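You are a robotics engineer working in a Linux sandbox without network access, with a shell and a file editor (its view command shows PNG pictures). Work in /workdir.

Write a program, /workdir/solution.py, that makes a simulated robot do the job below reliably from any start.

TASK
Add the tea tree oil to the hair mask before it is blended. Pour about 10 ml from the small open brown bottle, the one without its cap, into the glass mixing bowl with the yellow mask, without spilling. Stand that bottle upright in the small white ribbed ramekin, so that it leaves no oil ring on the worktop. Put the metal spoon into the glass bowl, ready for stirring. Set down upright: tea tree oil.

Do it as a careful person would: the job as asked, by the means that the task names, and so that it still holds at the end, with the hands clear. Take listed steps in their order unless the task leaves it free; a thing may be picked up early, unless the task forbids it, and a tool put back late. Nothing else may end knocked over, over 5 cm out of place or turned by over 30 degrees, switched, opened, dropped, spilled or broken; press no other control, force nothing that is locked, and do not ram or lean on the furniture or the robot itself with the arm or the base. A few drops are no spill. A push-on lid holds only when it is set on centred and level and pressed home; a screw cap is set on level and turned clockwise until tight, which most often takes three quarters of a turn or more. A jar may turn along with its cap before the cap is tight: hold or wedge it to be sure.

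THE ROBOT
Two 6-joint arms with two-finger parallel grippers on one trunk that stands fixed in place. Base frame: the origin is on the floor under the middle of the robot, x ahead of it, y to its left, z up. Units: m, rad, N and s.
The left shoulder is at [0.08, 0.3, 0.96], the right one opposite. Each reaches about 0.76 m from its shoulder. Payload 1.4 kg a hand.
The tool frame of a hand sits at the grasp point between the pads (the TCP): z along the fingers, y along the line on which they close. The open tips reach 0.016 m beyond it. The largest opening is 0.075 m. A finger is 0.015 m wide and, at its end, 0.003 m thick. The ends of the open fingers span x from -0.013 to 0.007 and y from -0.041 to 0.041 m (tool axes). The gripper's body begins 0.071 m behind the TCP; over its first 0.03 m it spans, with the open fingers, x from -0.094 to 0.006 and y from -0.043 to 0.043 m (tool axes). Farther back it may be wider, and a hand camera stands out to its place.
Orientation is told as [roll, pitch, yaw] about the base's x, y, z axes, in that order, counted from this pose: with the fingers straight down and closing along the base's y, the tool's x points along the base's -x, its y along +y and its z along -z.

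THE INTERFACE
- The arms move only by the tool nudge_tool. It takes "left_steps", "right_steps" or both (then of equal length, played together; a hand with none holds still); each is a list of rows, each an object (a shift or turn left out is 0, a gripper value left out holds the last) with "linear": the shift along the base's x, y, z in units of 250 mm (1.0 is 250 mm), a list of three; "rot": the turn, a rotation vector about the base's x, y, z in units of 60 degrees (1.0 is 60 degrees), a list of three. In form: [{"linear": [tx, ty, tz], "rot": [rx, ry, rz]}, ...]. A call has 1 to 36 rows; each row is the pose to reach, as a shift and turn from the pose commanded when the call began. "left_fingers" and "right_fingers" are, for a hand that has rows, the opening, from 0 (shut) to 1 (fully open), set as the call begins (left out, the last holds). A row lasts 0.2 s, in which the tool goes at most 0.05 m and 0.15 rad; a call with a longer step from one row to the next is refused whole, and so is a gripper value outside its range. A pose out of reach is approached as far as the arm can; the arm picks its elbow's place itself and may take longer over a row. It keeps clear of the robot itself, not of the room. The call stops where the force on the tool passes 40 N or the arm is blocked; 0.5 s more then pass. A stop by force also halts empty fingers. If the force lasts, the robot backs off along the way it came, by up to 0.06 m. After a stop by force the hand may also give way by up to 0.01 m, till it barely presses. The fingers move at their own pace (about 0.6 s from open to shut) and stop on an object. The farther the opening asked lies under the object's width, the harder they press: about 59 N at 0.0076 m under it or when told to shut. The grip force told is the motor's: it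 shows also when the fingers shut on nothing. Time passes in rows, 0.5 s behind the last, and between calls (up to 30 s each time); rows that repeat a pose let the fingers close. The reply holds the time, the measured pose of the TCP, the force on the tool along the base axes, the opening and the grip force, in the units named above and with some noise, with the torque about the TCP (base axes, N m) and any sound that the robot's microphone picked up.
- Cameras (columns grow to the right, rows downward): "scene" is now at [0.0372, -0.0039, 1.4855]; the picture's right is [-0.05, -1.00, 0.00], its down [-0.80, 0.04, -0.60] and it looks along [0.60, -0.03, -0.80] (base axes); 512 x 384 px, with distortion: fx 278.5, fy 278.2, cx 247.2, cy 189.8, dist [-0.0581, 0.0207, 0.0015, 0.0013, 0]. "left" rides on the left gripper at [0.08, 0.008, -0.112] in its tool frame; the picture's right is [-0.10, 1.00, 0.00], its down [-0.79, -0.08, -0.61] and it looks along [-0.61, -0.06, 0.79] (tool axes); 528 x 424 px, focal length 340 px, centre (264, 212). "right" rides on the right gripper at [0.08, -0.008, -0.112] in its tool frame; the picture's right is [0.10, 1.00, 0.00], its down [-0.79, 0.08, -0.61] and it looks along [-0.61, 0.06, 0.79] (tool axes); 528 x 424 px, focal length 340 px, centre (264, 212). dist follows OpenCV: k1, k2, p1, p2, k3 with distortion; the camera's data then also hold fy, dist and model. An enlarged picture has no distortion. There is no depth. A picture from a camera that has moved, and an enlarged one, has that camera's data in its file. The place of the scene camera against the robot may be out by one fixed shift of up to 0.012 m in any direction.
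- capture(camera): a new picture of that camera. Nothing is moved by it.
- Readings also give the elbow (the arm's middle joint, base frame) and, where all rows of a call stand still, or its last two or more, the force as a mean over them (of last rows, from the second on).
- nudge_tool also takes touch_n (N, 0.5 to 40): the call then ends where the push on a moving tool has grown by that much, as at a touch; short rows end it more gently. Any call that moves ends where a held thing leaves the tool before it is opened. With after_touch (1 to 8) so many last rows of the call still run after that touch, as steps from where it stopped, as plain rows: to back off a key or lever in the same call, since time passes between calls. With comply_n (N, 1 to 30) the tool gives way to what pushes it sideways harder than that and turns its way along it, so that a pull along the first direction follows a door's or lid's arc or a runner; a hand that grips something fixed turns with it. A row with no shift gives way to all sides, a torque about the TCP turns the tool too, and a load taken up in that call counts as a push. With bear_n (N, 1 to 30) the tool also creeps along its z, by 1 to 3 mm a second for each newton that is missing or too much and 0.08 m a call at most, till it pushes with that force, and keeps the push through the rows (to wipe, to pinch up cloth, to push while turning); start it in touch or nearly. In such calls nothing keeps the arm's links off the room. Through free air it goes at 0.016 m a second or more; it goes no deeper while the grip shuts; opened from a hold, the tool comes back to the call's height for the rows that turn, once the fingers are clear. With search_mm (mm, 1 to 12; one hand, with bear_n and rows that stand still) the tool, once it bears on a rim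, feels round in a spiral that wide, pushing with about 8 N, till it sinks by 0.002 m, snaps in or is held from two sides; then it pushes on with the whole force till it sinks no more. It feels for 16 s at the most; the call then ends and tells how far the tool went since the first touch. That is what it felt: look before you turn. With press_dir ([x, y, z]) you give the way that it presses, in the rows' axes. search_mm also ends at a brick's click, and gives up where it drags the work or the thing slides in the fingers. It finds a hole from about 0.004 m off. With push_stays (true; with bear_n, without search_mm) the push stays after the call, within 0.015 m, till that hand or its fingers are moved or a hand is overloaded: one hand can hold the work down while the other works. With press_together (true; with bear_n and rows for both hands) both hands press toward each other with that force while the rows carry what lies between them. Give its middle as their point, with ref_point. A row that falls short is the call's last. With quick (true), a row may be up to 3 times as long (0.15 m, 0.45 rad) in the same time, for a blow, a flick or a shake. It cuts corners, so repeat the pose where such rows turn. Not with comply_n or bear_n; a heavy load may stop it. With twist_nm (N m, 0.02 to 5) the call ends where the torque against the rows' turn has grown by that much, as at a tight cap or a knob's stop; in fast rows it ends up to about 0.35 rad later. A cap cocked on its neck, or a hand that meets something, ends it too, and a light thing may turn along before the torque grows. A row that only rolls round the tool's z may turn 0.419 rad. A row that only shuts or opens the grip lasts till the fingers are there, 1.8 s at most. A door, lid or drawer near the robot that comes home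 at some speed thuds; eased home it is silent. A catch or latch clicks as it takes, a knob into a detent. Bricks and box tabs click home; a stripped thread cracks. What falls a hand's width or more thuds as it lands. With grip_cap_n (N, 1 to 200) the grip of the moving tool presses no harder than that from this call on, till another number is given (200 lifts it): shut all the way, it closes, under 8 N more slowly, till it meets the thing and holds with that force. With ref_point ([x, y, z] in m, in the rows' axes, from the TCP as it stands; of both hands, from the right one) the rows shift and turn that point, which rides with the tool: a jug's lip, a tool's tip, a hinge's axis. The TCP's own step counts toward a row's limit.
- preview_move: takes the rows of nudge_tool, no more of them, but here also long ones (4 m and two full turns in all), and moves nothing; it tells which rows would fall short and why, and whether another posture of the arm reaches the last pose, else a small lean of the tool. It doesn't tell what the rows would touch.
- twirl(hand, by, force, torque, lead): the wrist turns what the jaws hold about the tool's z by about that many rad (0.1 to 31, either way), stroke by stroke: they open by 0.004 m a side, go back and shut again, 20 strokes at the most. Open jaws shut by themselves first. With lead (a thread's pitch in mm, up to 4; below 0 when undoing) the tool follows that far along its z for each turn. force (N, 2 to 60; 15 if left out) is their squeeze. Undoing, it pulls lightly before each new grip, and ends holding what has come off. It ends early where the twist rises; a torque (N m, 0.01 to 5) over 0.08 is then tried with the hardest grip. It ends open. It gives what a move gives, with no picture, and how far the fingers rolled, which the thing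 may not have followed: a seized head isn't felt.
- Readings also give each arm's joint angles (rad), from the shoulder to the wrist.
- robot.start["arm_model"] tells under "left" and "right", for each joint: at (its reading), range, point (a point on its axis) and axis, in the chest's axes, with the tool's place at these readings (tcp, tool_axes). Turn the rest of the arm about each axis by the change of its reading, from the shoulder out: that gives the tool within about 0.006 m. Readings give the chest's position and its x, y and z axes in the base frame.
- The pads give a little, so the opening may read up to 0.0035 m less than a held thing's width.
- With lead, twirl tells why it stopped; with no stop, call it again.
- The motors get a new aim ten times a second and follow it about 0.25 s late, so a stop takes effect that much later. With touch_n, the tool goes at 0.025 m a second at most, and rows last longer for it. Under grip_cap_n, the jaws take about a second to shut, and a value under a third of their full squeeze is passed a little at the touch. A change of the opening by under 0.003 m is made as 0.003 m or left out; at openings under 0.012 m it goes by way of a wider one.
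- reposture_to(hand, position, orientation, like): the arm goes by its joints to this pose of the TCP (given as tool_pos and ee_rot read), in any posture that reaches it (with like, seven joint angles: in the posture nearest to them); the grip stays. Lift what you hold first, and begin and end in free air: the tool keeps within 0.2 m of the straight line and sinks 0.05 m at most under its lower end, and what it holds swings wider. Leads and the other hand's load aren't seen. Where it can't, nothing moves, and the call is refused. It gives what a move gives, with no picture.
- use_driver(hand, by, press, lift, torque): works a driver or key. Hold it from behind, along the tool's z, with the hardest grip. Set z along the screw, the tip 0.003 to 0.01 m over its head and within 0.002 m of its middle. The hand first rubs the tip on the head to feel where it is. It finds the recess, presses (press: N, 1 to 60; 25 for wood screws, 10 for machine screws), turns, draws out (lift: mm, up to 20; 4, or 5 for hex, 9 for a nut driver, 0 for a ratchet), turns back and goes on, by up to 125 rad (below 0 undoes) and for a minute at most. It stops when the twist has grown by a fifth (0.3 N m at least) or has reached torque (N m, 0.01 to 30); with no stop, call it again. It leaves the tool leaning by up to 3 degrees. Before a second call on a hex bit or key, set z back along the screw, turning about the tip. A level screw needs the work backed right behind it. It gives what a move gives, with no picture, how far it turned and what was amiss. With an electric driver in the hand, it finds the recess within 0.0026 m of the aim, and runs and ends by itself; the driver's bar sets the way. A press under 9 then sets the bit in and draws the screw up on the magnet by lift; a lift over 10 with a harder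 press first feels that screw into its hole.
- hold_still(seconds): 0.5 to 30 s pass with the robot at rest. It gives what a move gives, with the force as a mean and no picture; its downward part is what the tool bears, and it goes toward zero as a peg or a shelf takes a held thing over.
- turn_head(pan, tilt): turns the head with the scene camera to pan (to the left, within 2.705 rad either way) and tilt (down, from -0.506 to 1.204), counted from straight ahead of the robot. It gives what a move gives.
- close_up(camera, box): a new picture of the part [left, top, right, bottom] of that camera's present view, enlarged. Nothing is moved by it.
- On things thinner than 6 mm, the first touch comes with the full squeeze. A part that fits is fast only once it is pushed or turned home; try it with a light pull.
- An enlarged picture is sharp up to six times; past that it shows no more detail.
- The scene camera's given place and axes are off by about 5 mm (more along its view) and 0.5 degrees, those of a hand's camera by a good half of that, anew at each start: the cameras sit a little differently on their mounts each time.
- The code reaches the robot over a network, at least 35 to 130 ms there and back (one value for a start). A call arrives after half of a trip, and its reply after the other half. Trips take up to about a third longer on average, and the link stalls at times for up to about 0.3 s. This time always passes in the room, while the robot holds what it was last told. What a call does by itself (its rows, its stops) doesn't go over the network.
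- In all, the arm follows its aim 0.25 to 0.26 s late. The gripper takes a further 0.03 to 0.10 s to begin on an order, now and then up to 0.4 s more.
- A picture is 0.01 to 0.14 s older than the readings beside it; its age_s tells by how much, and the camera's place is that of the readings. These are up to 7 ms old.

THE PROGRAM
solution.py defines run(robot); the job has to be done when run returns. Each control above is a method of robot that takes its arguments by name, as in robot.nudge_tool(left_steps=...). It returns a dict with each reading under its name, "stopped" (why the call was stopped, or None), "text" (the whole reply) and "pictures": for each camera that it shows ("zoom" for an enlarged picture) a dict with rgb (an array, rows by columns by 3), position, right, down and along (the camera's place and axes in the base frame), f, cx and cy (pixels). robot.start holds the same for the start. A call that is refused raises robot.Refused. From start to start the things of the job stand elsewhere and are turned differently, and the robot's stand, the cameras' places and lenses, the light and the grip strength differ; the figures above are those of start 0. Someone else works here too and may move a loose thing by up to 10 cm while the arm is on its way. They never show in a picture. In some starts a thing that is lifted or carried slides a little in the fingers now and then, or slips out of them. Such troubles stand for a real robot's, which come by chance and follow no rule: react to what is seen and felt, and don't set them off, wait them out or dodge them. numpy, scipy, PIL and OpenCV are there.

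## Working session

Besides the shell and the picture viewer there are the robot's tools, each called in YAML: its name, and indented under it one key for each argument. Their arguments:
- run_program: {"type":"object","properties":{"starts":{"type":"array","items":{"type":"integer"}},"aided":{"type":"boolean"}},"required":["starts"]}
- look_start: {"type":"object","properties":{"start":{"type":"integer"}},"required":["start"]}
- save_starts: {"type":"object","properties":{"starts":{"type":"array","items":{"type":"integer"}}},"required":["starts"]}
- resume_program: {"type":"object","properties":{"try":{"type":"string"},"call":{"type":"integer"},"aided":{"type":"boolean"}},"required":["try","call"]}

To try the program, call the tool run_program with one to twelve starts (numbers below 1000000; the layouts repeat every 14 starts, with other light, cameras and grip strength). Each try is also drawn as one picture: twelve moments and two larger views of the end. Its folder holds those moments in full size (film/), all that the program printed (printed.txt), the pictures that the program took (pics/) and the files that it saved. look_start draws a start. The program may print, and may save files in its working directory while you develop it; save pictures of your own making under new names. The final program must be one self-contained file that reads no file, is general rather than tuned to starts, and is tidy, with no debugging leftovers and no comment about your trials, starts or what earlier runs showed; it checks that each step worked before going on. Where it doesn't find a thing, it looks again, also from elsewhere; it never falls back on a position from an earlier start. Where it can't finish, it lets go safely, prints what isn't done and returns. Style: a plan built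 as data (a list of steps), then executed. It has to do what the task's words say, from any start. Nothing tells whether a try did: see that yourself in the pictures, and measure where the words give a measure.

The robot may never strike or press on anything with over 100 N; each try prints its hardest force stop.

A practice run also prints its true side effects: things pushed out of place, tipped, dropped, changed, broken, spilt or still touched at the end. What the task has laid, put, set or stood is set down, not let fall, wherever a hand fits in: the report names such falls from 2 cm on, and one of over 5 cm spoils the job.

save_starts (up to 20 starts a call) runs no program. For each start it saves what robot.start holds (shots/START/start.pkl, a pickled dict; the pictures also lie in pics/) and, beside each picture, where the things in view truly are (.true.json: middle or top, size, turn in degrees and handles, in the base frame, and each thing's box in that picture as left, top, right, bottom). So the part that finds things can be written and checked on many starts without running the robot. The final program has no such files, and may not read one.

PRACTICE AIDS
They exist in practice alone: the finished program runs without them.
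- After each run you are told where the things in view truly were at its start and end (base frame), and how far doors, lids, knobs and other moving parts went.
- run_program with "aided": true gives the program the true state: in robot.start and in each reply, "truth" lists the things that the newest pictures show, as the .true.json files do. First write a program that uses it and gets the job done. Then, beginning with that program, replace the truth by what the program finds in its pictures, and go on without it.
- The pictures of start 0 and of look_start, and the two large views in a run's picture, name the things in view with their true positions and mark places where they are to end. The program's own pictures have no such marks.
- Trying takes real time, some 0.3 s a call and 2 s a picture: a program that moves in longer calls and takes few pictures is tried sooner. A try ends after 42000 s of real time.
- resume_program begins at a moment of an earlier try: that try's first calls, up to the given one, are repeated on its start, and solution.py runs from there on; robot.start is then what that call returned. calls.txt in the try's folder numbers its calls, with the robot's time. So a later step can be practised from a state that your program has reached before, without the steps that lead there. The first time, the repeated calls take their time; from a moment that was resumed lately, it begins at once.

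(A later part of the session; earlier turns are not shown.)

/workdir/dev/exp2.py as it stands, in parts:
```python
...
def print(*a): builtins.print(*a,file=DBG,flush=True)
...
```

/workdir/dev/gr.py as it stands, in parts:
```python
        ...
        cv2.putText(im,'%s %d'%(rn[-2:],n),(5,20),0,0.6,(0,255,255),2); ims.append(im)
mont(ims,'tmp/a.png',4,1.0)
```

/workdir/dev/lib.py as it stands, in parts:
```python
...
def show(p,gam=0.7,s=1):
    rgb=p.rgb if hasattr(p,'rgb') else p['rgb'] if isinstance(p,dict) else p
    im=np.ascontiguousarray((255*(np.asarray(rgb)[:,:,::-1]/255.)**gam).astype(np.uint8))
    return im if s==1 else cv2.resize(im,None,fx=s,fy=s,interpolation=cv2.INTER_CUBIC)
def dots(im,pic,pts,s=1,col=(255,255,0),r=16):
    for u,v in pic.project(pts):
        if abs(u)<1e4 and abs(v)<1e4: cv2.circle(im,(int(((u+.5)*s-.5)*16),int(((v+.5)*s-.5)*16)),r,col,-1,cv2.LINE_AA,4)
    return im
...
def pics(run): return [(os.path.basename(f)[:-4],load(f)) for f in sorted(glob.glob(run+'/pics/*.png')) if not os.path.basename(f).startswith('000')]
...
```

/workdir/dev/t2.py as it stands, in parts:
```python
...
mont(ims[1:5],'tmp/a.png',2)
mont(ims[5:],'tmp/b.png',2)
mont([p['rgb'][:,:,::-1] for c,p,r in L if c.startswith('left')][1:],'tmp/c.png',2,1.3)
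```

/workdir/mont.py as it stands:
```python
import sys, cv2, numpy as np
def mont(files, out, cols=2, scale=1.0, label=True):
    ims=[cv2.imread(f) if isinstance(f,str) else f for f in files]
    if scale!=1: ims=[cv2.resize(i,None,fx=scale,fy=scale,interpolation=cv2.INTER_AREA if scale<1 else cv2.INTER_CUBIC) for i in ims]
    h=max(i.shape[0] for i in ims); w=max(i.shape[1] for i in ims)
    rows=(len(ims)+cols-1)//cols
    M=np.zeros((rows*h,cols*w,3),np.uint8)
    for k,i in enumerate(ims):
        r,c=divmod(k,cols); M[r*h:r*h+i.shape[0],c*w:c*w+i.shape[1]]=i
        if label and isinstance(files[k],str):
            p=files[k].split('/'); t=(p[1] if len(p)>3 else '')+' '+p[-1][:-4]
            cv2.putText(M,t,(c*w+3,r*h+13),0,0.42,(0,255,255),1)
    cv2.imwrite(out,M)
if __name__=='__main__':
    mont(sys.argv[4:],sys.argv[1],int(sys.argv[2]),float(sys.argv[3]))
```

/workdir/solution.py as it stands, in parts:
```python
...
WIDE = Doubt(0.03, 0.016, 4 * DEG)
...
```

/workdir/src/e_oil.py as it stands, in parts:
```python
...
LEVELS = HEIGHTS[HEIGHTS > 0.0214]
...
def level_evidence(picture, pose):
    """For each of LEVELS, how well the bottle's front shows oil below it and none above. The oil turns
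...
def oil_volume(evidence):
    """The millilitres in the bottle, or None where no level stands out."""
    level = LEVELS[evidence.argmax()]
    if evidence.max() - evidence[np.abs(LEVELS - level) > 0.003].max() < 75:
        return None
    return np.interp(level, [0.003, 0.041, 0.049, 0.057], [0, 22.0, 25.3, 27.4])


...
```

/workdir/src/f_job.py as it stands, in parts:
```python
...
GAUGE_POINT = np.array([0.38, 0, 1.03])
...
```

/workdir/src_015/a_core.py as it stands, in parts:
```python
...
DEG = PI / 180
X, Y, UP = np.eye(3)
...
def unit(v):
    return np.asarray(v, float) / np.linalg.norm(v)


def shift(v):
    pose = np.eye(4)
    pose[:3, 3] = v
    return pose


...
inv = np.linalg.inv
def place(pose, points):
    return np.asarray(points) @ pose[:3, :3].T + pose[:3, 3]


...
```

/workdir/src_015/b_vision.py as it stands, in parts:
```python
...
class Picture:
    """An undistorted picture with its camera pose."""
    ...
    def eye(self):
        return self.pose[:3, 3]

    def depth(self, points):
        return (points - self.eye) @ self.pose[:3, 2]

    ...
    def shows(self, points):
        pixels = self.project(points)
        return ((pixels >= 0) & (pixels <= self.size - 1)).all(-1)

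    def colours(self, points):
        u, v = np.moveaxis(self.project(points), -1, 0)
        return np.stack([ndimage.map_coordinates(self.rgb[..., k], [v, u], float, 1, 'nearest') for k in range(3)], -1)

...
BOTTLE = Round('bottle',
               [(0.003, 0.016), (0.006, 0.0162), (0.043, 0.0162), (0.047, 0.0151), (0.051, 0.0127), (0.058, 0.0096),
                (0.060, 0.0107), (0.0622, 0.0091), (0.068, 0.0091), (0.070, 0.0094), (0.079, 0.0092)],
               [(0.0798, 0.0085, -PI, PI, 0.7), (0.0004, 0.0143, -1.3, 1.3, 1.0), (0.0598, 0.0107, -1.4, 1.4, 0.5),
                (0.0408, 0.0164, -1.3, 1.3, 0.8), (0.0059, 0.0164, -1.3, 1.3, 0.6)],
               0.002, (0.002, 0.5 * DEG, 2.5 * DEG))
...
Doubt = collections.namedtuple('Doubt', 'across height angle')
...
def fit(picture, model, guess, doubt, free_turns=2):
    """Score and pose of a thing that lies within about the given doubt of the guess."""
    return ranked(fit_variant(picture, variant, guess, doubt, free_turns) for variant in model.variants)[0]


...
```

run_program:
  starts: [101,102,103,104,105,106,107,108,109,110,111,112]

```text
start 101: the program ran to its end; ended at 313 s after 165 calls; force stops 0; side effects: none; picture: runs/021_start101/film.png
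truly, at the start (base frame, m): tea tree oil bottle middle [0.604, 0.054, 0.94], turned 4.0 degrees; glass mixing bowl middle [0.488, -0.12, 0.937], turned -32.0 degrees; ramekin middle [0.427, 0.289, 0.923], turned -54.0 degrees; spoon middle [0.483, -0.329, 0.909], turned -177.0 degrees; lid middle [0.45, 0.1, 0.909], turned -90.0 degrees; top left kitchen unit drawer middle [0.628, 0.478, 0.77], slid to 0.0 (shut 0.0, open 0.475); middle kitchen unit cupboard door middle [0.429, -0.371, 0.505], turned to 0.0 degrees (shut 0.0, open 94.0); silicone spatula middle [0.668, 0.26, 0.906], turned -87.0 degrees; hand mixer middle [0.704, -0.383, 0.988], turned -88.0 degrees; left beater middle [0.674, -0.258, 1.051], turned 90.0 degrees; second left kitchen unit drawer middle [0.628, 0.478, 0.628], slid to 0.0 (shut 0.0, open 0.475); right beater middle [0.717, -0.258, 1.051], turned 90.0 degrees
truly, at the end (base frame, m): tea tree oil bottle middle [0.435, 0.293, 0.948], turned 22.0 degrees; glass mixing bowl middle [0.488, -0.12, 0.937], turned -32.0 degrees; ramekin middle [0.427, 0.289, 0.923], turned -54.0 degrees; spoon middle [0.522, -0.103, 0.955], turned -157.0 degrees; comb middle [0.46, -0.86, 0.902], turned -95.0 degrees
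truly, parts that move: top left kitchen unit drawer slides from 0 (shut) to 475 (open) mm: 0 at the start, 0 to 0 on the way, 0 at the end; middle kitchen unit cupboard door turns from 0 (shut) to 94 (open) degrees: 0 at the start, 0 to 0 on the way, 0 at the end; second left kitchen unit drawer slides from 0 (shut) to 475 (open) mm: 0 at the start, 0 to 0 on the way, 0 at the end; kitchen scale tare button slides from 0 (shut) to 2 (open) mm: -0 at the start, -0 to -0 on the way, -0 at the end; left mixer spindle turns from 0 (shut) to 360 (open) degrees: -0 at the start, -0 to -0 on the way, -0 at the end
Could not pick up the open bottle: the bottle slipped out of the fingers.
Done: about 10.6 ml poured, the bottle stands in the ramekin, the spoon lies in the bowl.

start 102: the program ran to its end; ended at 334 s after 157 calls; force stops 0; side effects: none; picture: runs/021_start102/film.png
truly, at the start (base frame, m): tea tree oil bottle middle [0.619, 0.017, 0.94], turned -102.0 degrees; glass mixing bowl middle [0.517, -0.169, 0.937], turned 9.0 degrees; ramekin middle [0.549, 0.301, 0.923], turned -11.0 degrees; lid middle [0.45, 0.1, 0.909], turned -90.0 degrees; silicone spatula middle [0.668, 0.26, 0.906], turned -87.0 degrees; top left kitchen unit drawer middle [0.628, 0.478, 0.77], slid to 0.0 (shut 0.0, open 0.475); middle kitchen unit cupboard door middle [0.429, -0.371, 0.505], turned to 0.0 degrees (shut 0.0, open 94.0); hand mixer middle [0.704, -0.383, 0.988], turned -88.0 degrees; left beater middle [0.674, -0.258, 1.051], turned 90.0 degrees; right beater middle [0.717, -0.258, 1.051], turned 90.0 degrees; second left kitchen unit drawer middle [0.628, 0.478, 0.628], slid to 0.0 (shut 0.0, open 0.475)
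truly, at the end (base frame, m): tea tree oil bottle middle [0.56, 0.303, 0.948], turned -61.0 degrees; glass mixing bowl middle [0.517, -0.169, 0.937], turned 9.0 degrees; ramekin middle [0.549, 0.303, 0.923], turned -12.0 degrees; spoon middle [0.481, -0.172, 0.954], turned 15.0 degrees; comb middle [0.46, -0.86, 0.902], turned -95.0 degrees
truly, parts that move: top left kitchen unit drawer slides from 0 (shut) to 475 (open) mm: 0 at the start, 0 to 0 on the way, 0 at the end; middle kitchen unit cupboard door turns from 0 (shut) to 94 (open) degrees: 0 at the start, 0 to 0 on the way, 0 at the end; second left kitchen unit drawer slides from 0 (shut) to 475 (open) mm: 0 at the start, 0 to 0 on the way, 0 at the end; left mixer spindle turns from 0 (shut) to 360 (open) degrees: -0 at the start, -0 to -0 on the way, -0 at the end; kitchen scale tare button slides from 0 (shut) to 2 (open) mm: -0 at the start, -0 to -0 on the way, -0 at the end; mixer speed slider slides from 0 (shut) to 24 (open) mm: -0 at the start, -0 to -0 on the way, -0 at the end; mixer eject button slides from 0 (shut) to 7 (open) mm: -0 at the start, -0 to -0 on the way, -0 at the end
Done: about 11.3 ml poured, the bottle stands in the ramekin, the spoon lies in the bowl.

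start 103: the program ran to its end; ended at 285 s after 153 calls; force stops 0; side effects: none; picture: runs/021_start103/film.png
truly, at the start (base frame, m): tea tree oil bottle middle [0.449, 0.103, 0.94], turned 64.0 degrees; glass mixing bowl middle [0.441, -0.11, 0.937], turned -79.0 degrees; ramekin middle [0.499, 0.343, 0.923], turned 5.0 degrees; spoon middle [0.481, -0.355, 0.909], turned 5.0 degrees; lid middle [0.4, 0.1, 0.909], turned -90.0 degrees; silicone spatula middle [0.618, 0.26, 0.906], turned -87.0 degrees; top left kitchen unit drawer middle [0.578, 0.478, 0.77], slid to 0.0 (shut 0.0, open 0.475); hand mixer middle [0.654, -0.383, 0.988], turned -88.0 degrees; kitchen scale tare button middle [0.623, 0.569, 0.919], slid to -0.0 (shut 0.0, open 0.002); left beater middle [0.624, -0.258, 1.051], turned 90.0 degrees
truly, at the end (base frame, m): tea tree oil bottle middle [0.51, 0.345, 0.948], turned 82.0 degrees; glass mixing bowl middle [0.441, -0.11, 0.937], turned -79.0 degrees; ramekin middle [0.499, 0.343, 0.923], turned 5.0 degrees; spoon middle [0.406, -0.118, 0.954], turned 22.0 degrees; comb middle [0.41, -0.86, 0.902], turned -95.0 degrees; kitchen scale tare button middle [0.623, 0.569, 0.919], slid to -0.0 (shut 0.0, open 0.002)
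truly, parts that move: top left kitchen unit drawer slides from 0 (shut) to 475 (open) mm: 0 at the start, 0 to 0 on the way, 0 at the end; kitchen scale tare button slides from 0 (shut) to 2 (open) mm: -0 at the start, -0 to -0 on the way, -0 at the end; mixer eject button slides from 0 (shut) to 7 (open) mm: -0 at the start, -0 to -0 on the way, -0 at the end; mixer speed slider slides from 0 (shut) to 24 (open) mm: -0 at the start, -0 to -0 on the way, -0 at the end; left kitchen unit cupboard door turns from 0 (shut) to 94 (open) degrees: 0 at the start, 0 to 0 on the way, 0 at the end; left mixer spindle turns from 0 (shut) to 360 (open) degrees: -0 at the start, -0 to -0 on the way, -0 at the end; right mixer spindle turns from 0 (shut) to 360 (open) degrees: 0 at the start, 0 to 0 on the way, 0 at the end; second left kitchen unit drawer slides from 0 (shut) to 475 (open) mm: 0 at the start, 0 to 0 on the way, 0 at the end
Could not pick up the open bottle: the bottle is no longer where it was.
Done: about 10.2 ml poured, the bottle stands in the ramekin, the spoon lies in the bowl.

start 104: the program ran to its end; ended at 293 s after 142 calls; force stops 0; side effects: none; picture: runs/021_start104/film.png
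truly, at the start (base frame, m): tea tree oil bottle middle [0.558, 0.137, 0.94], turned -126.0 degrees; glass mixing bowl middle [0.456, -0.069, 0.937], turned -79.0 degrees; ramekin middle [0.519, 0.269, 0.923], turned -9.0 degrees; spoon middle [0.462, -0.311, 0.909], turned -13.0 degrees; lid middle [0.45, 0.15, 0.909], turned -90.0 degrees; silicone spatula middle [0.668, 0.31, 0.906], turned -87.0 degrees; middle kitchen unit cupboard door middle [0.429, -0.321, 0.505], turned to 0.0 degrees (shut 0.0, open 94.0); hand mixer middle [0.704, -0.333, 0.988], turned -88.0 degrees; top left kitchen unit drawer middle [0.628, 0.528, 0.77], slid to 0.0 (shut 0.0, open 0.475); left beater middle [0.674, -0.208, 1.051], turned 90.0 degrees
truly, at the end (base frame, m): tea tree oil bottle middle [0.53, 0.265, 0.948], turned -115.0 degrees; glass mixing bowl middle [0.456, -0.069, 0.937], turned -79.0 degrees; ramekin middle [0.519, 0.269, 0.923], turned -9.0 degrees; spoon middle [0.421, -0.082, 0.954], turned 28.0 degrees; comb middle [0.46, -0.81, 0.902], turned -95.0 degrees
truly, parts that move: middle kitchen unit cupboard door turns from 0 (shut) to 94 (open) degrees: 0 at the start, 0 to 0 on the way, 0 at the end; top left kitchen unit drawer slides from 0 (shut) to 475 (open) mm: 0 at the start, 0 to 0 on the way, 0 at the end; left mixer spindle turns from 0 (shut) to 360 (open) degrees: -0 at the start, -0 to -0 on the way, -0 at the end; right mixer spindle turns from 0 (shut) to 360 (open) degrees: 0 at the start, 0 to 0 on the way, 0 at the end; mixer speed slider slides from 0 (shut) to 24 (open) mm: -0 at the start, -0 to -0 on the way, -0 at the end; second left kitchen unit drawer slides from 0 (shut) to 475 (open) mm: 0 at the start, 0 to 0 on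 the way, 0 at the end; mixer eject button slides from 0 (shut) to 7 (open) mm: -0 at the start, -0 to -0 on the way, -0 at the end
Done: about 9.8 ml poured, the bottle stands in the ramekin, the spoon lies in the bowl.

start 105: the program ran to its end; ended at 266 s after 133 calls; force stops 0; side effects: none; picture: runs/021_start105/film.png
truly, at the start (base frame, m): tea tree oil bottle middle [0.545, 0.17, 0.94], turned 39.0 degrees; glass mixing bowl middle [0.478, -0.09, 0.937], turned -20.0 degrees; ramekin middle [0.421, 0.168, 0.923], turned 143.0 degrees; spoon middle [0.441, -0.424, 0.909], turned -43.0 degrees; lid middle [0.4, 0.05, 0.909], turned -90.0 degrees; silicone spatula middle [0.618, 0.21, 0.906], turned -87.0 degrees; top left kitchen unit drawer middle [0.578, 0.428, 0.77], slid to 0.0 (shut 0.0, open 0.475); hand mixer middle [0.654, -0.433, 0.988], turned -88.0 degrees; left beater middle [0.624, -0.308, 1.051], turned 90.0 degrees
truly, at the end (base frame, m): tea tree oil bottle middle [0.43, 0.164, 0.948], turned 78.0 degrees; glass mixing bowl middle [0.478, -0.09, 0.937], turned -21.0 degrees; ramekin middle [0.421, 0.168, 0.923], turned 143.0 degrees; spoon middle [0.448, -0.108, 0.954], turned 30.0 degrees; comb middle [0.41, -0.91, 0.902], turned -95.0 degrees; left mixer spindle middle [0.624, -0.383, 1.051], turned to -0.0 degrees (shut 0.0, open 360.0); kitchen scale tare button middle [0.623, 0.519, 0.919], slid to -0.0 (shut 0.0, open 0.002)
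truly, parts that move: top left kitchen unit drawer slides from 0 (shut) to 475 (open) mm: 0 at the start, 0 to 0 on the way, 0 at the end; kitchen scale tare button slides from 0 (shut) to 2 (open) mm: -0 at the start, -0 to -0 on the way, -0 at the end; mixer eject button slides from 0 (shut) to 7 (open) mm: -0 at the start, -0 to -0 on the way, -0 at the end; mixer speed slider slides from 0 (shut) to 24 (open) mm: -0 at the start, -0 to -0 on the way, -0 at the end; left mixer spindle turns from 0 (shut) to 360 (open) degrees: -0 at the start, -0 to -0 on the way, -0 at the end; second left kitchen unit drawer slides from 0 (shut) to 475 (open) mm: 0 at the start, 0 to 0 on the way, 0 at the end; middle kitchen unit cupboard door turns from 0 (shut) to 94 (open) degrees: 0 at the start, 0 to 0 on the way, 0 at the end; right mixer spindle turns from 0 (shut) to 360 (open) degrees: 0 at the start, 0 to 0 on the way, 0 at the end
Done: about 11.6 ml poured, the bottle stands in the ramekin, the spoon lies in the bowl.

start 106: the program ran to its end; ended at 326 s after 161 calls; force stops 0; side effects: none; picture: runs/021_start106/film.png
truly, at the start (base frame, m): tea tree oil bottle middle [0.503, 0.095, 0.94], turned -153.0 degrees; glass mixing bowl middle [0.468, -0.088, 0.937], turned 41.0 degrees; ramekin middle [0.413, 0.219, 0.923], turned 51.0 degrees; spoon middle [0.487, -0.314, 0.909], turned -30.0 degrees; lid middle [0.4, 0.1, 0.909], turned -90.0 degrees; silicone spatula middle [0.618, 0.26, 0.906], turned -87.0 degrees; top left kitchen unit drawer middle [0.578, 0.478, 0.77], slid to 0.0 (shut 0.0, open 0.475); hand mixer middle [0.654, -0.383, 0.988], turned -88.0 degrees; left beater middle [0.624, -0.258, 1.051], turned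 90.0 degrees
truly, at the end (base frame, m): tea tree oil bottle middle [0.429, 0.22, 0.948], turned -146.0 degrees; glass mixing bowl middle [0.468, -0.088, 0.937], turned 41.0 degrees; ramekin middle [0.413, 0.219, 0.923], turned 51.0 degrees; spoon middle [0.438, -0.105, 0.954], turned 28.0 degrees; comb middle [0.41, -0.86, 0.902], turned -95.0 degrees; kitchen scale tare button middle [0.623, 0.569, 0.919], slid to -0.0 (shut 0.0, open 0.002)
truly, parts that move: top left kitchen unit drawer slides from 0 (shut) to 475 (open) mm: 0 at the start, 0 to 0 on the way, 0 at the end; kitchen scale tare button slides from 0 (shut) to 2 (open) mm: -0 at the start, -0 to -0 on the way, -0 at the end; mixer eject button slides from 0 (shut) to 7 (open) mm: -0 at the start, -0 to -0 on the way, -0 at the end; mixer speed slider slides from 0 (shut) to 24 (open) mm: -0 at the start, -0 to -0 on the way, -0 at the end; left mixer spindle turns from 0 (shut) to 360 (open) degrees: -0 at the start, -0 to -0 on the way, -0 at the end; second left kitchen unit drawer slides from 0 (shut) to 475 (open) mm: 0 at the start, 0 to 0 on the way, 0 at the end; middle kitchen unit cupboard door turns from 0 (shut) to 94 (open) degrees: 0 at the start, 0 to 0 on the way, 0 at the end
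Could not pick up the spoon: the spoon is no longer where it was.
Done: about 9.2 ml poured, the bottle stands in the ramekin, the spoon lies in the bowl.

start 107: the program ran to its end; ended at 330 s after 165 calls; force stops 0; side effects: none; picture: runs/021_start107/film.png
truly, at the start (base frame, m): tea tree oil bottle middle [0.562, 0.014, 0.94], turned 97.0 degrees; glass mixing bowl middle [0.562, -0.128, 0.937], turned 173.0 degrees; ramekin middle [0.584, 0.239, 0.923], turned 77.0 degrees; spoon middle [0.545, -0.337, 0.909], turned 116.0 degrees; lid middle [0.55, 0.1, 0.909], turned -90.0 degrees; silicone spatula middle [0.768, 0.26, 0.906], turned -87.0 degrees; top left kitchen unit drawer middle [0.728, 0.478, 0.77], slid to 0.0 (shut 0.0, open 0.475); middle kitchen unit cupboard door middle [0.529, -0.371, 0.505], turned to 0.0 degrees (shut 0.0, open 94.0); left beater middle [0.774, -0.258, 1.051], turned 90.0 degrees; hand mixer middle [0.804, -0.383, 0.988], turned -88.0 degrees
truly, at the end (base frame, m): tea tree oil bottle middle [0.589, 0.239, 0.948], turned 159.0 degrees; glass mixing bowl middle [0.562, -0.128, 0.937], turned 173.0 degrees; ramekin middle [0.583, 0.239, 0.923], turned 77.0 degrees; spoon middle [0.595, -0.115, 0.954], turned -162.0 degrees; comb middle [0.56, -0.86, 0.902], turned -95.0 degrees
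truly, parts that move: top left kitchen unit drawer slides from 0 (shut) to 475 (open) mm: 0 at the start, 0 to 0 on the way, 0 at the end; middle kitchen unit cupboard door turns from 0 (shut) to 94 (open) degrees: 0 at the start, 0 to 0 on the way, 0 at the end; left mixer spindle turns from 0 (shut) to 360 (open) degrees: -0 at the start, -0 to -0 on the way, -0 at the end; left kitchen unit cupboard door turns from 0 (shut) to 94 (open) degrees: 0 at the start, 0 to 0 on the way, 0 at the end; right mixer spindle turns from 0 (shut) to 360 (open) degrees: 0 at the start, 0 to 0 on the way, 0 at the end; mixer speed slider slides from 0 (shut) to 24 (open) mm: -0 at the start, -0 to -0 on the way, -0 at the end; kitchen scale tare button slides from 0 (shut) to 2 (open) mm: -0 at the start, -0 to -0 on the way, -0 at the end; second left kitchen unit drawer slides from 0 (shut) to 475 (open) mm: 0 at the start, 0 to 0 on the way, 0 at the end
Could not pick up the spoon: the spoon slipped out of the fingers.
Done: about 10.2 ml poured, the bottle stands in the ramekin, the spoon lies in the bowl.

start 108: the program ran to its end; ended at 301 s after 142 calls; force stops 0; side effects: none; picture: runs/021_start108/film.png
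truly, at the start (base frame, m): tea tree oil bottle middle [0.621, 0.051, 0.94], turned -152.0 degrees; glass mixing bowl middle [0.489, -0.028, 0.937], turned 11.0 degrees; ramekin middle [0.488, 0.288, 0.923], turned 131.0 degrees; spoon middle [0.494, -0.241, 0.909], turned 34.0 degrees; lid middle [0.45, 0.1, 0.909], turned -90.0 degrees; silicone spatula middle [0.668, 0.26, 0.906], turned -87.0 degrees; top left kitchen unit drawer middle [0.628, 0.478, 0.77], slid to 0.0 (shut 0.0, open 0.475); middle kitchen unit cupboard door middle [0.429, -0.371, 0.505], turned to 0.0 degrees (shut 0.0, open 94.0); hand mixer middle [0.704, -0.383, 0.988], turned -88.0 degrees; left beater middle [0.674, -0.258, 1.051], turned 90.0 degrees; right beater middle [0.717, -0.258, 1.051], turned 90.0 degrees; second left kitchen unit drawer middle [0.628, 0.478, 0.628], slid to 0.0 (shut 0.0, open 0.475)
truly, at the end (base frame, m): tea tree oil bottle middle [0.497, 0.29, 0.948], turned -114.0 degrees; glass mixing bowl middle [0.489, -0.028, 0.937], turned 11.0 degrees; ramekin middle [0.488, 0.288, 0.923], turned 131.0 degrees; spoon middle [0.46, -0.047, 0.954], turned 33.0 degrees; comb middle [0.46, -0.86, 0.902], turned -95.0 degrees
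truly, parts that move: top left kitchen unit drawer slides from 0 (shut) to 475 (open) mm: 0 at the start, 0 to 0 on the way, 0 at the end; middle kitchen unit cupboard door turns from 0 (shut) to 94 (open) degrees: 0 at the start, 0 to 0 on the way, 0 at the end; second left kitchen unit drawer slides from 0 (shut) to 475 (open) mm: 0 at the start, 0 to 0 on the way, 0 at the end; left mixer spindle turns from 0 (shut) to 360 (open) degrees: -0 at the start, -0 to -0 on the way, -0 at the end; kitchen scale tare button slides from 0 (shut) to 2 (open) mm: -0 at the start, -0 to -0 on the way, -0 at the end; mixer eject button slides from 0 (shut) to 7 (open) mm: -0 at the start, -0 to -0 on the way, -0 at the end; mixer speed slider slides from 0 (shut) to 24 (open) mm: -0 at the start, -0 to -0 on the way, -0 at the end
Done: about 10.1 ml poured, the bottle stands in the ramekin, the spoon lies in the bowl.

start 109: the program ran to its end; ended at 288 s after 136 calls; force stops 0; side effects: none; picture: runs/021_start109/film.png
truly, at the start (base frame, m): tea tree oil bottle middle [0.455, 0.047, 0.94], turned -175.0 degrees; glass mixing bowl middle [0.448, -0.114, 0.937], turned -100.0 degrees; ramekin middle [0.453, 0.193, 0.923], turned -147.0 degrees; spoon middle [0.397, -0.309, 0.909], turned 33.0 degrees; lid middle [0.4, 0.1, 0.909], turned -90.0 degrees; silicone spatula middle [0.618, 0.26, 0.906], turned -87.0 degrees; top left kitchen unit drawer middle [0.578, 0.478, 0.77], slid to 0.0 (shut 0.0, open 0.475); hand mixer middle [0.654, -0.383, 0.988], turned -88.0 degrees; left beater middle [0.624, -0.258, 1.051], turned 90.0 degrees
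truly, at the end (base frame, m): tea tree oil bottle middle [0.465, 0.191, 0.948], turned -156.0 degrees; glass mixing bowl middle [0.448, -0.114, 0.937], turned -100.0 degrees; ramekin middle [0.453, 0.193, 0.923], turned -146.0 degrees; spoon middle [0.412, -0.122, 0.954], turned 25.0 degrees; comb middle [0.41, -0.86, 0.902], turned -95.0 degrees; kitchen scale tare button middle [0.623, 0.569, 0.919], slid to -0.0 (shut 0.0, open 0.002)
truly, parts that move: top left kitchen unit drawer slides from 0 (shut) to 475 (open) mm: 0 at the start, 0 to 0 on the way, 0 at the end; kitchen scale tare button slides from 0 (shut) to 2 (open) mm: -0 at the start, -0 to -0 on the way, -0 at the end; mixer eject button slides from 0 (shut) to 7 (open) mm: -0 at the start, -0 to -0 on the way, -0 at the end; mixer speed slider slides from 0 (shut) to 24 (open) mm: -0 at the start, -0 to -0 on the way, -0 at the end; left mixer spindle turns from 0 (shut) to 360 (open) degrees: -0 at the start, -0 to -0 on the way, -0 at the end; left kitchen unit cupboard door turns from 0 (shut) to 94 (open) degrees: 0 at the start, 0 to 0 on the way, 0 at the end; right mixer spindle turns from 0 (shut) to 360 (open) degrees: 0 at the start, 0 to 0 on the way, 0 at the end; second left kitchen unit drawer slides from 0 (shut) to 475 (open) mm: 0 at the start, 0 to 0 on the way, 0 at the end
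Done: about 10.3 ml poured, the bottle stands in the ramekin, the spoon lies in the bowl.

start 110: the program ran to its end; ended at 295 s after 148 calls; force stops 0; side effects: none; picture: runs/021_start110/film.png
truly, at the start (base frame, m): tea tree oil bottle middle [0.543, -0.008, 0.94], turned 9.0 degrees; glass mixing bowl middle [0.419, -0.19, 0.937], turned 104.0 degrees; ramekin middle [0.466, 0.194, 0.923], turned 16.0 degrees; spoon middle [0.432, -0.384, 0.909], turned 35.0 degrees; lid middle [0.4, 0.05, 0.909], turned -90.0 degrees; silicone spatula middle [0.618, 0.21, 0.906], turned -87.0 degrees; top left kitchen unit drawer middle [0.578, 0.428, 0.77], slid to 0.0 (shut 0.0, open 0.475); hand mixer middle [0.654, -0.433, 0.988], turned -88.0 degrees; left beater middle [0.624, -0.308, 1.051], turned 90.0 degrees
truly, at the end (base frame, m): tea tree oil bottle middle [0.478, 0.19, 0.948], turned 31.0 degrees; glass mixing bowl middle [0.419, -0.19, 0.937], turned 104.0 degrees; ramekin middle [0.466, 0.194, 0.923], turned 16.0 degrees; spoon middle [0.385, -0.198, 0.954], turned 15.0 degrees; comb middle [0.41, -0.91, 0.902], turned -95.0 degrees
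truly, parts that move: top left kitchen unit drawer slides from 0 (shut) to 475 (open) mm: 0 at the start, 0 to 0 on the way, 0 at the end; kitchen scale tare button slides from 0 (shut) to 2 (open) mm: -0 at the start, -0 to -0 on the way, -0 at the end; mixer eject button slides from 0 (shut) to 7 (open) mm: -0 at the start, -0 to -0 on the way, -0 at the end; mixer speed slider slides from 0 (shut) to 24 (open) mm: -0 at the start, -0 to -0 on the way, -0 at the end; left mixer spindle turns from 0 (shut) to 360 (open) degrees: -0 at the start, -0 to -0 on the way, -0 at the end; right mixer spindle turns from 0 (shut) to 360 (open) degrees: 0 at the start, 0 to 0 on the way, 0 at the end; second left kitchen unit drawer slides from 0 (shut) to 475 (open) mm: 0 at the start, 0 to 0 on the way, 0 at the end; middle kitchen unit cupboard door turns from 0 (shut) to 94 (open) degrees: 0 at the start, 0 to 0 on the way, 0 at the end
Could not pick up the spoon: the spoon is no longer where it was.
Done: about 9.4 ml poured, the bottle stands in the ramekin, the spoon lies in the bowl.

start 111: the program ran to its end; ended at 252 s after 132 calls; force stops 0; side effects: spoon was let fall 3 cm into its place; picture: runs/021_start111/film.png
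truly, at the start (base frame, m): tea tree oil bottle middle [0.665, 0.232, 0.94], turned 136.0 degrees; glass mixing bowl middle [0.583, -0.055, 0.937], turned -25.0 degrees; ramekin middle [0.586, 0.357, 0.923], turned 171.0 degrees; spoon middle [0.548, -0.289, 0.909], turned 152.0 degrees; lid middle [0.55, 0.1, 0.909], turned -90.0 degrees; silicone spatula middle [0.768, 0.26, 0.906], turned -87.0 degrees; top left kitchen unit drawer middle [0.728, 0.478, 0.77], slid to 0.0 (shut 0.0, open 0.475); middle kitchen unit cupboard door middle [0.529, -0.371, 0.505], turned to 0.0 degrees (shut 0.0, open 94.0); hand mixer middle [0.804, -0.383, 0.988], turned -88.0 degrees; left beater middle [0.774, -0.258, 1.051], turned 90.0 degrees
truly, at the end (base frame, m): tea tree oil bottle middle [0.595, 0.359, 0.948], turned 142.0 degrees; glass mixing bowl middle [0.583, -0.055, 0.937], turned -25.0 degrees; ramekin middle [0.586, 0.357, 0.923], turned 171.0 degrees; spoon middle [0.613, -0.036, 0.954], turned -156.0 degrees
truly, parts that move: top left kitchen unit drawer slides from 0 (shut) to 475 (open) mm: 0 at the start, 0 to 0 on the way, 0 at the end; middle kitchen unit cupboard door turns from 0 (shut) to 94 (open) degrees: 0 at the start, 0 to 0 on the way, 0 at the end; kitchen scale tare button slides from 0 (shut) to 2 (open) mm: -0 at the start, -0 to -0 on the way, -0 at the end; second left kitchen unit drawer slides from 0 (shut) to 475 (open) mm: 0 at the start, 0 to 0 on the way, 0 at the end; left mixer spindle turns from 0 (shut) to 360 (open) degrees: -0 at the start, -0 to -0 on the way, -0 at the end
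Could not lay the spoon in the bowl: the spoon slipped out of the fingers.
Done: about 9.5 ml poured, the bottle stands in the ramekin, the spoon lies in the bowl.

start 112: the program ran to its end; ended at 299 s after 166 calls; force stops 0; side effects: none; picture: runs/021_start112/film.png
truly, at the start (base frame, m): tea tree oil bottle middle [0.544, 0.037, 0.94], turned 18.0 degrees; glass mixing bowl middle [0.528, -0.124, 0.937], turned 174.0 degrees; ramekin middle [0.543, 0.285, 0.923], turned 140.0 degrees; spoon middle [0.513, -0.382, 0.909], turned 162.0 degrees; lid middle [0.45, 0.1, 0.909], turned -90.0 degrees; silicone spatula middle [0.668, 0.26, 0.906], turned -87.0 degrees; top left kitchen unit drawer middle [0.628, 0.478, 0.77], slid to 0.0 (shut 0.0, open 0.475); middle kitchen unit cupboard door middle [0.429, -0.371, 0.505], turned to 0.0 degrees (shut 0.0, open 94.0); hand mixer middle [0.704, -0.383, 0.988], turned -88.0 degrees; left beater middle [0.674, -0.258, 1.051], turned 90.0 degrees; right beater middle [0.717, -0.258, 1.051], turned 90.0 degrees; second left kitchen unit drawer middle [0.628, 0.478, 0.628], slid to 0.0 (shut 0.0, open 0.475)
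truly, at the end (base frame, m): tea tree oil bottle middle [0.552, 0.285, 0.948], turned 43.0 degrees; glass mixing bowl middle [0.528, -0.124, 0.937], turned 174.0 degrees; ramekin middle [0.543, 0.285, 0.923], turned 140.0 degrees; spoon middle [0.561, -0.111, 0.954], turned -159.0 degrees; comb middle [0.46, -0.86, 0.902], turned -95.0 degrees
truly, parts that move: top left kitchen unit drawer slides from 0 (shut) to 475 (open) mm: 0 at the start, 0 to 0 on the way, 0 at the end; middle kitchen unit cupboard door turns from 0 (shut) to 94 (open) degrees: 0 at the start, 0 to 0 on the way, 0 at the end; second left kitchen unit drawer slides from 0 (shut) to 475 (open) mm: 0 at the start, 0 to 0 on the way, 0 at the end; kitchen scale tare button slides from 0 (shut) to 2 (open) mm: -0 at the start, -0 to -0 on the way, -0 at the end; left mixer spindle turns from 0 (shut) to 360 (open) degrees: -0 at the start, -0 to -0 on the way, -0 at the end; right mixer spindle turns from 0 (shut) to 360 (open) degrees: 0 at the start, 0 to 0 on the way, 0 at the end; mixer eject button slides from 0 (shut) to 7 (open) mm: -0 at the start, -0 to -0 on the way, -0 at the end; mixer speed slider slides from 0 (shut) to 24 (open) mm: -0 at the start, -0 to -0 on the way, -0 at the end
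Could not pick up the spoon: the spoon slipped out of the fingers.
Done: about 10.1 ml poured, the bottle stands in the ramekin, the spoon lies in the bowl.
```

```bash
cd /workdir; tail -22 runs/021_start111/calls.txt | tr '\n' ';'; echo; cat > dev/fin.py <<'P'
from lib import *
ims=[]; ends=[]
for s in range(101,113):
    d=f'/workdir/runs/021_start{s}'; got=[]
    P=pics(d)
    for name,p in P:
        if 'zoom' not in name: continue
        pic=Picture(p)
        if pic.eye[2]>1.3 or np.linalg.norm(pic.eye-GAUGE_POINT)>0.32: continue
        mid=GAUGE_POINT+UP*0.04
        if not pic.shows(mid) or pic.depth(mid)<0.05: continue
        sc,f=fit(pic,BOTTLE,shift(GAUGE_POINT),Doubt(0.02,0.016,4*DEG))
        if sc<0.42: continue
        e=level_evidence(pic,f)
        if oil_volume(e) is not None: got.append((name,pic,f,LEVELS[e.argmax()]))
    print(s,[(g[0][:3],round(float(g[3])*1000,1)) for g in got],flush=True)
    for name,pic,f,l in (got[0],got[-1]):
        front=unit(place(inv(f),pic.eye)*[1,1,0]); ac=np.cross(UP,front)
        zz=np.arange(0.062,0.0,-0.0002)[:,None,None]; uu=np.linspace(-0.97,0.97,150)[None,:,None]
        r=np.interp(zz,BOTTLE.z,BOTTLE.r)
        im=show(pic.colours(place(f,zz*UP+r*(uu*ac+front*np.sqrt(1-uu**2)))).clip(0,255),0.65)
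        y=int((0.062-l)/0.0002); im[y,:8]=im[y,-8:]=(0,0,255); im[y+1,:8]=im[y+1,-8:]=(0,0,255)
        cv2.putText(im,'%d %.1f'%(s,l*1000),(3,15),0,0.5,(0,255,255),1); ims.append(im)
    for name,p in P[-2:]:
        im=cv2.resize(show(p,0.85),(256,192),interpolation=cv2.INTER_AREA); cv2.putText(im,str(s),(3,15),0,0.5,(0,255,255),1); ends.append(im)
mont(ims,'tmp/a.png',8,1.0); mont(ends,'tmp/b.png',6,1.0)
P
python3 dev/fin.py
```

```text
111 217.5 s nudge_tool;112 218.7 s nudge_tool;113 219.8 s nudge_tool;114 221.0 s nudge_tool;115 224.8 s nudge_tool;116 227.2 s nudge_tool;117 229.3 s nudge_tool;118 235.0 s nudge_tool;119 235.0 s close_up;120 237.0 s nudge_tool;121 238.2 s nudge_tool;122 245.9 s nudge_tool;123 249.1 s nudge_tool;124 250.2 s turn_head;125 250.4 s capture;126 250.4 s close_up;127 250.5 s close_up;128 250.5 s close_up;129 251.0 s close_up;130 251.3 s close_up;131 251.5 s close_up;132 251.6 s close_up;
101 [('080', 47.8), ('083', 48.5), ('100', 32.3), ('116', 28.0)]
102 [('044', 48.8), ('065', 32.8), ('088', 32.0), ('109', 27.3)]
103 [('072', 48.5), ('089', 34.5), ('106', 28.3)]
104 [('045', 48.8), ('066', 33.0), ('089', 29.5)]
105 [('047', 48.8), ('065', 32.0), ('082', 26.5)]
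106 [('044', 48.5), ('064', 33.5)]
107 [('049', 48.3), ('053', 48.5), ('071', 31.8), ('088', 28.3)]
108 [('045', 48.8), ('066', 33.3), ('089', 29.0)]
109 [('042', 48.8), ('063', 34.3), ('086', 29.0)]
110 [('042', 49.0), ('060', 32.8), ('078', 30.5)]
111 [('049', 48.3), ('067', 33.5), ('084', 29.8)]
112 [('045', 49.0), ('063', 34.0), ('081', 29.3)]
```

View /workdir/tmp/a.png

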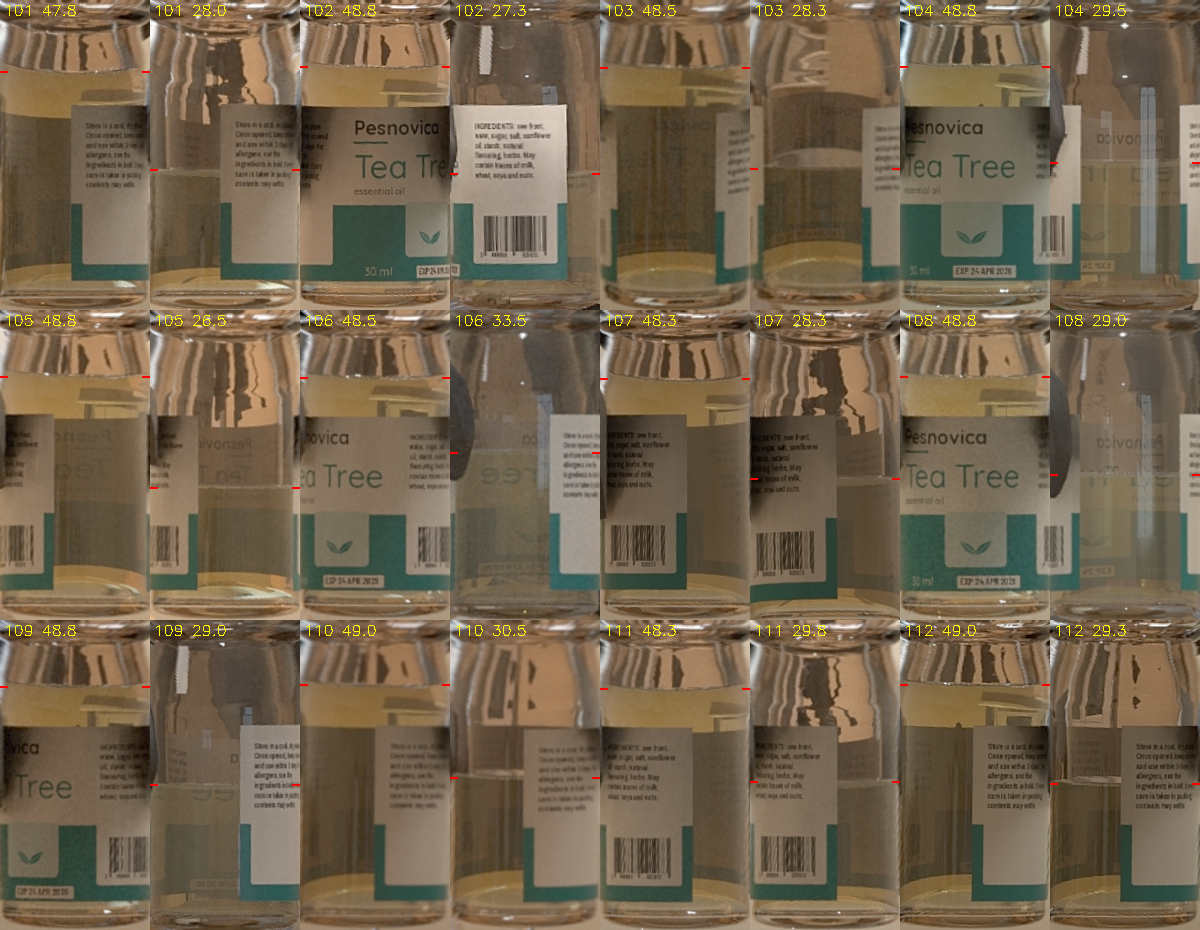

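View /workdir/tmp/b.png

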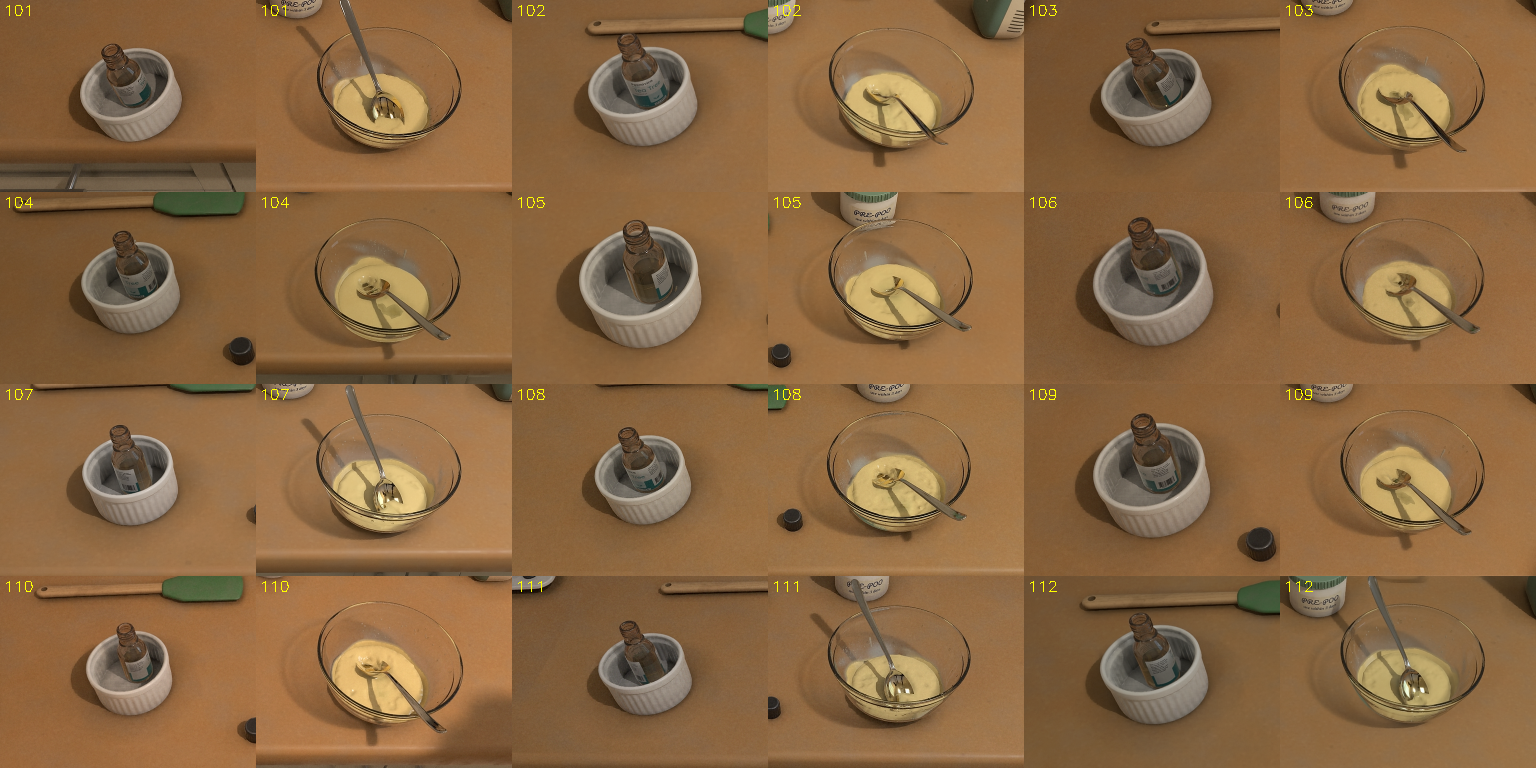

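```bash
cd /workdir; cat > dev/fin2.py <<'P'
from lib import *
ims=[]
for name,p in pics('/workdir/runs/021_start106'):
    if 'zoom' not in name or not 60<int(name[:3])<95: continue
    pic=Picture(p)
    if pic.eye[2]>1.3 or np.linalg.norm(pic.eye-GAUGE_POINT)>0.32 or pic.eye[1]>0: continue
    sc,f=fit(pic,BOTTLE,shift(GAUGE_POINT),WIDE,1)
    e=level_evidence(pic,f); l=LEVELS[e.argmax()]; print(name,round(sc,2),round(l*1000,1),oil_volume(e))
    im=show(pic,0.65); front=unit(place(inv(f),pic.eye)*[1,1,0]); ac=np.cross(UP,front)
    dots(im,pic,place(f,np.array([l*UP+k*ac for k in (-0.02,0.02)])),col=(0,0,255),r=48); ims.append(im)
mont(ims,'tmp/a.png',3,1.0)
P
python3 dev/fin2.py; cmp solution.py runs/021_start112/solution.py && echo "solution.py is the version that ran"
```

```text
064_zoom 0.45 33.5 17.657894736842117
087_zoom 0.41 30.5 15.921052631578961
solution.py is the version that ran
```

View /workdir/tmp/a.png

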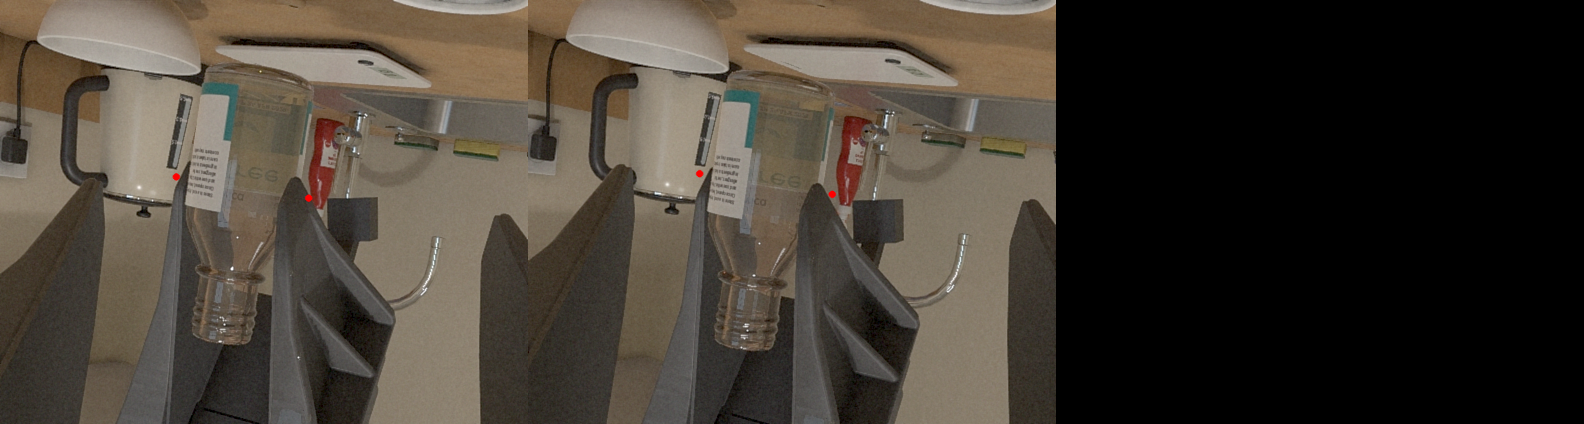

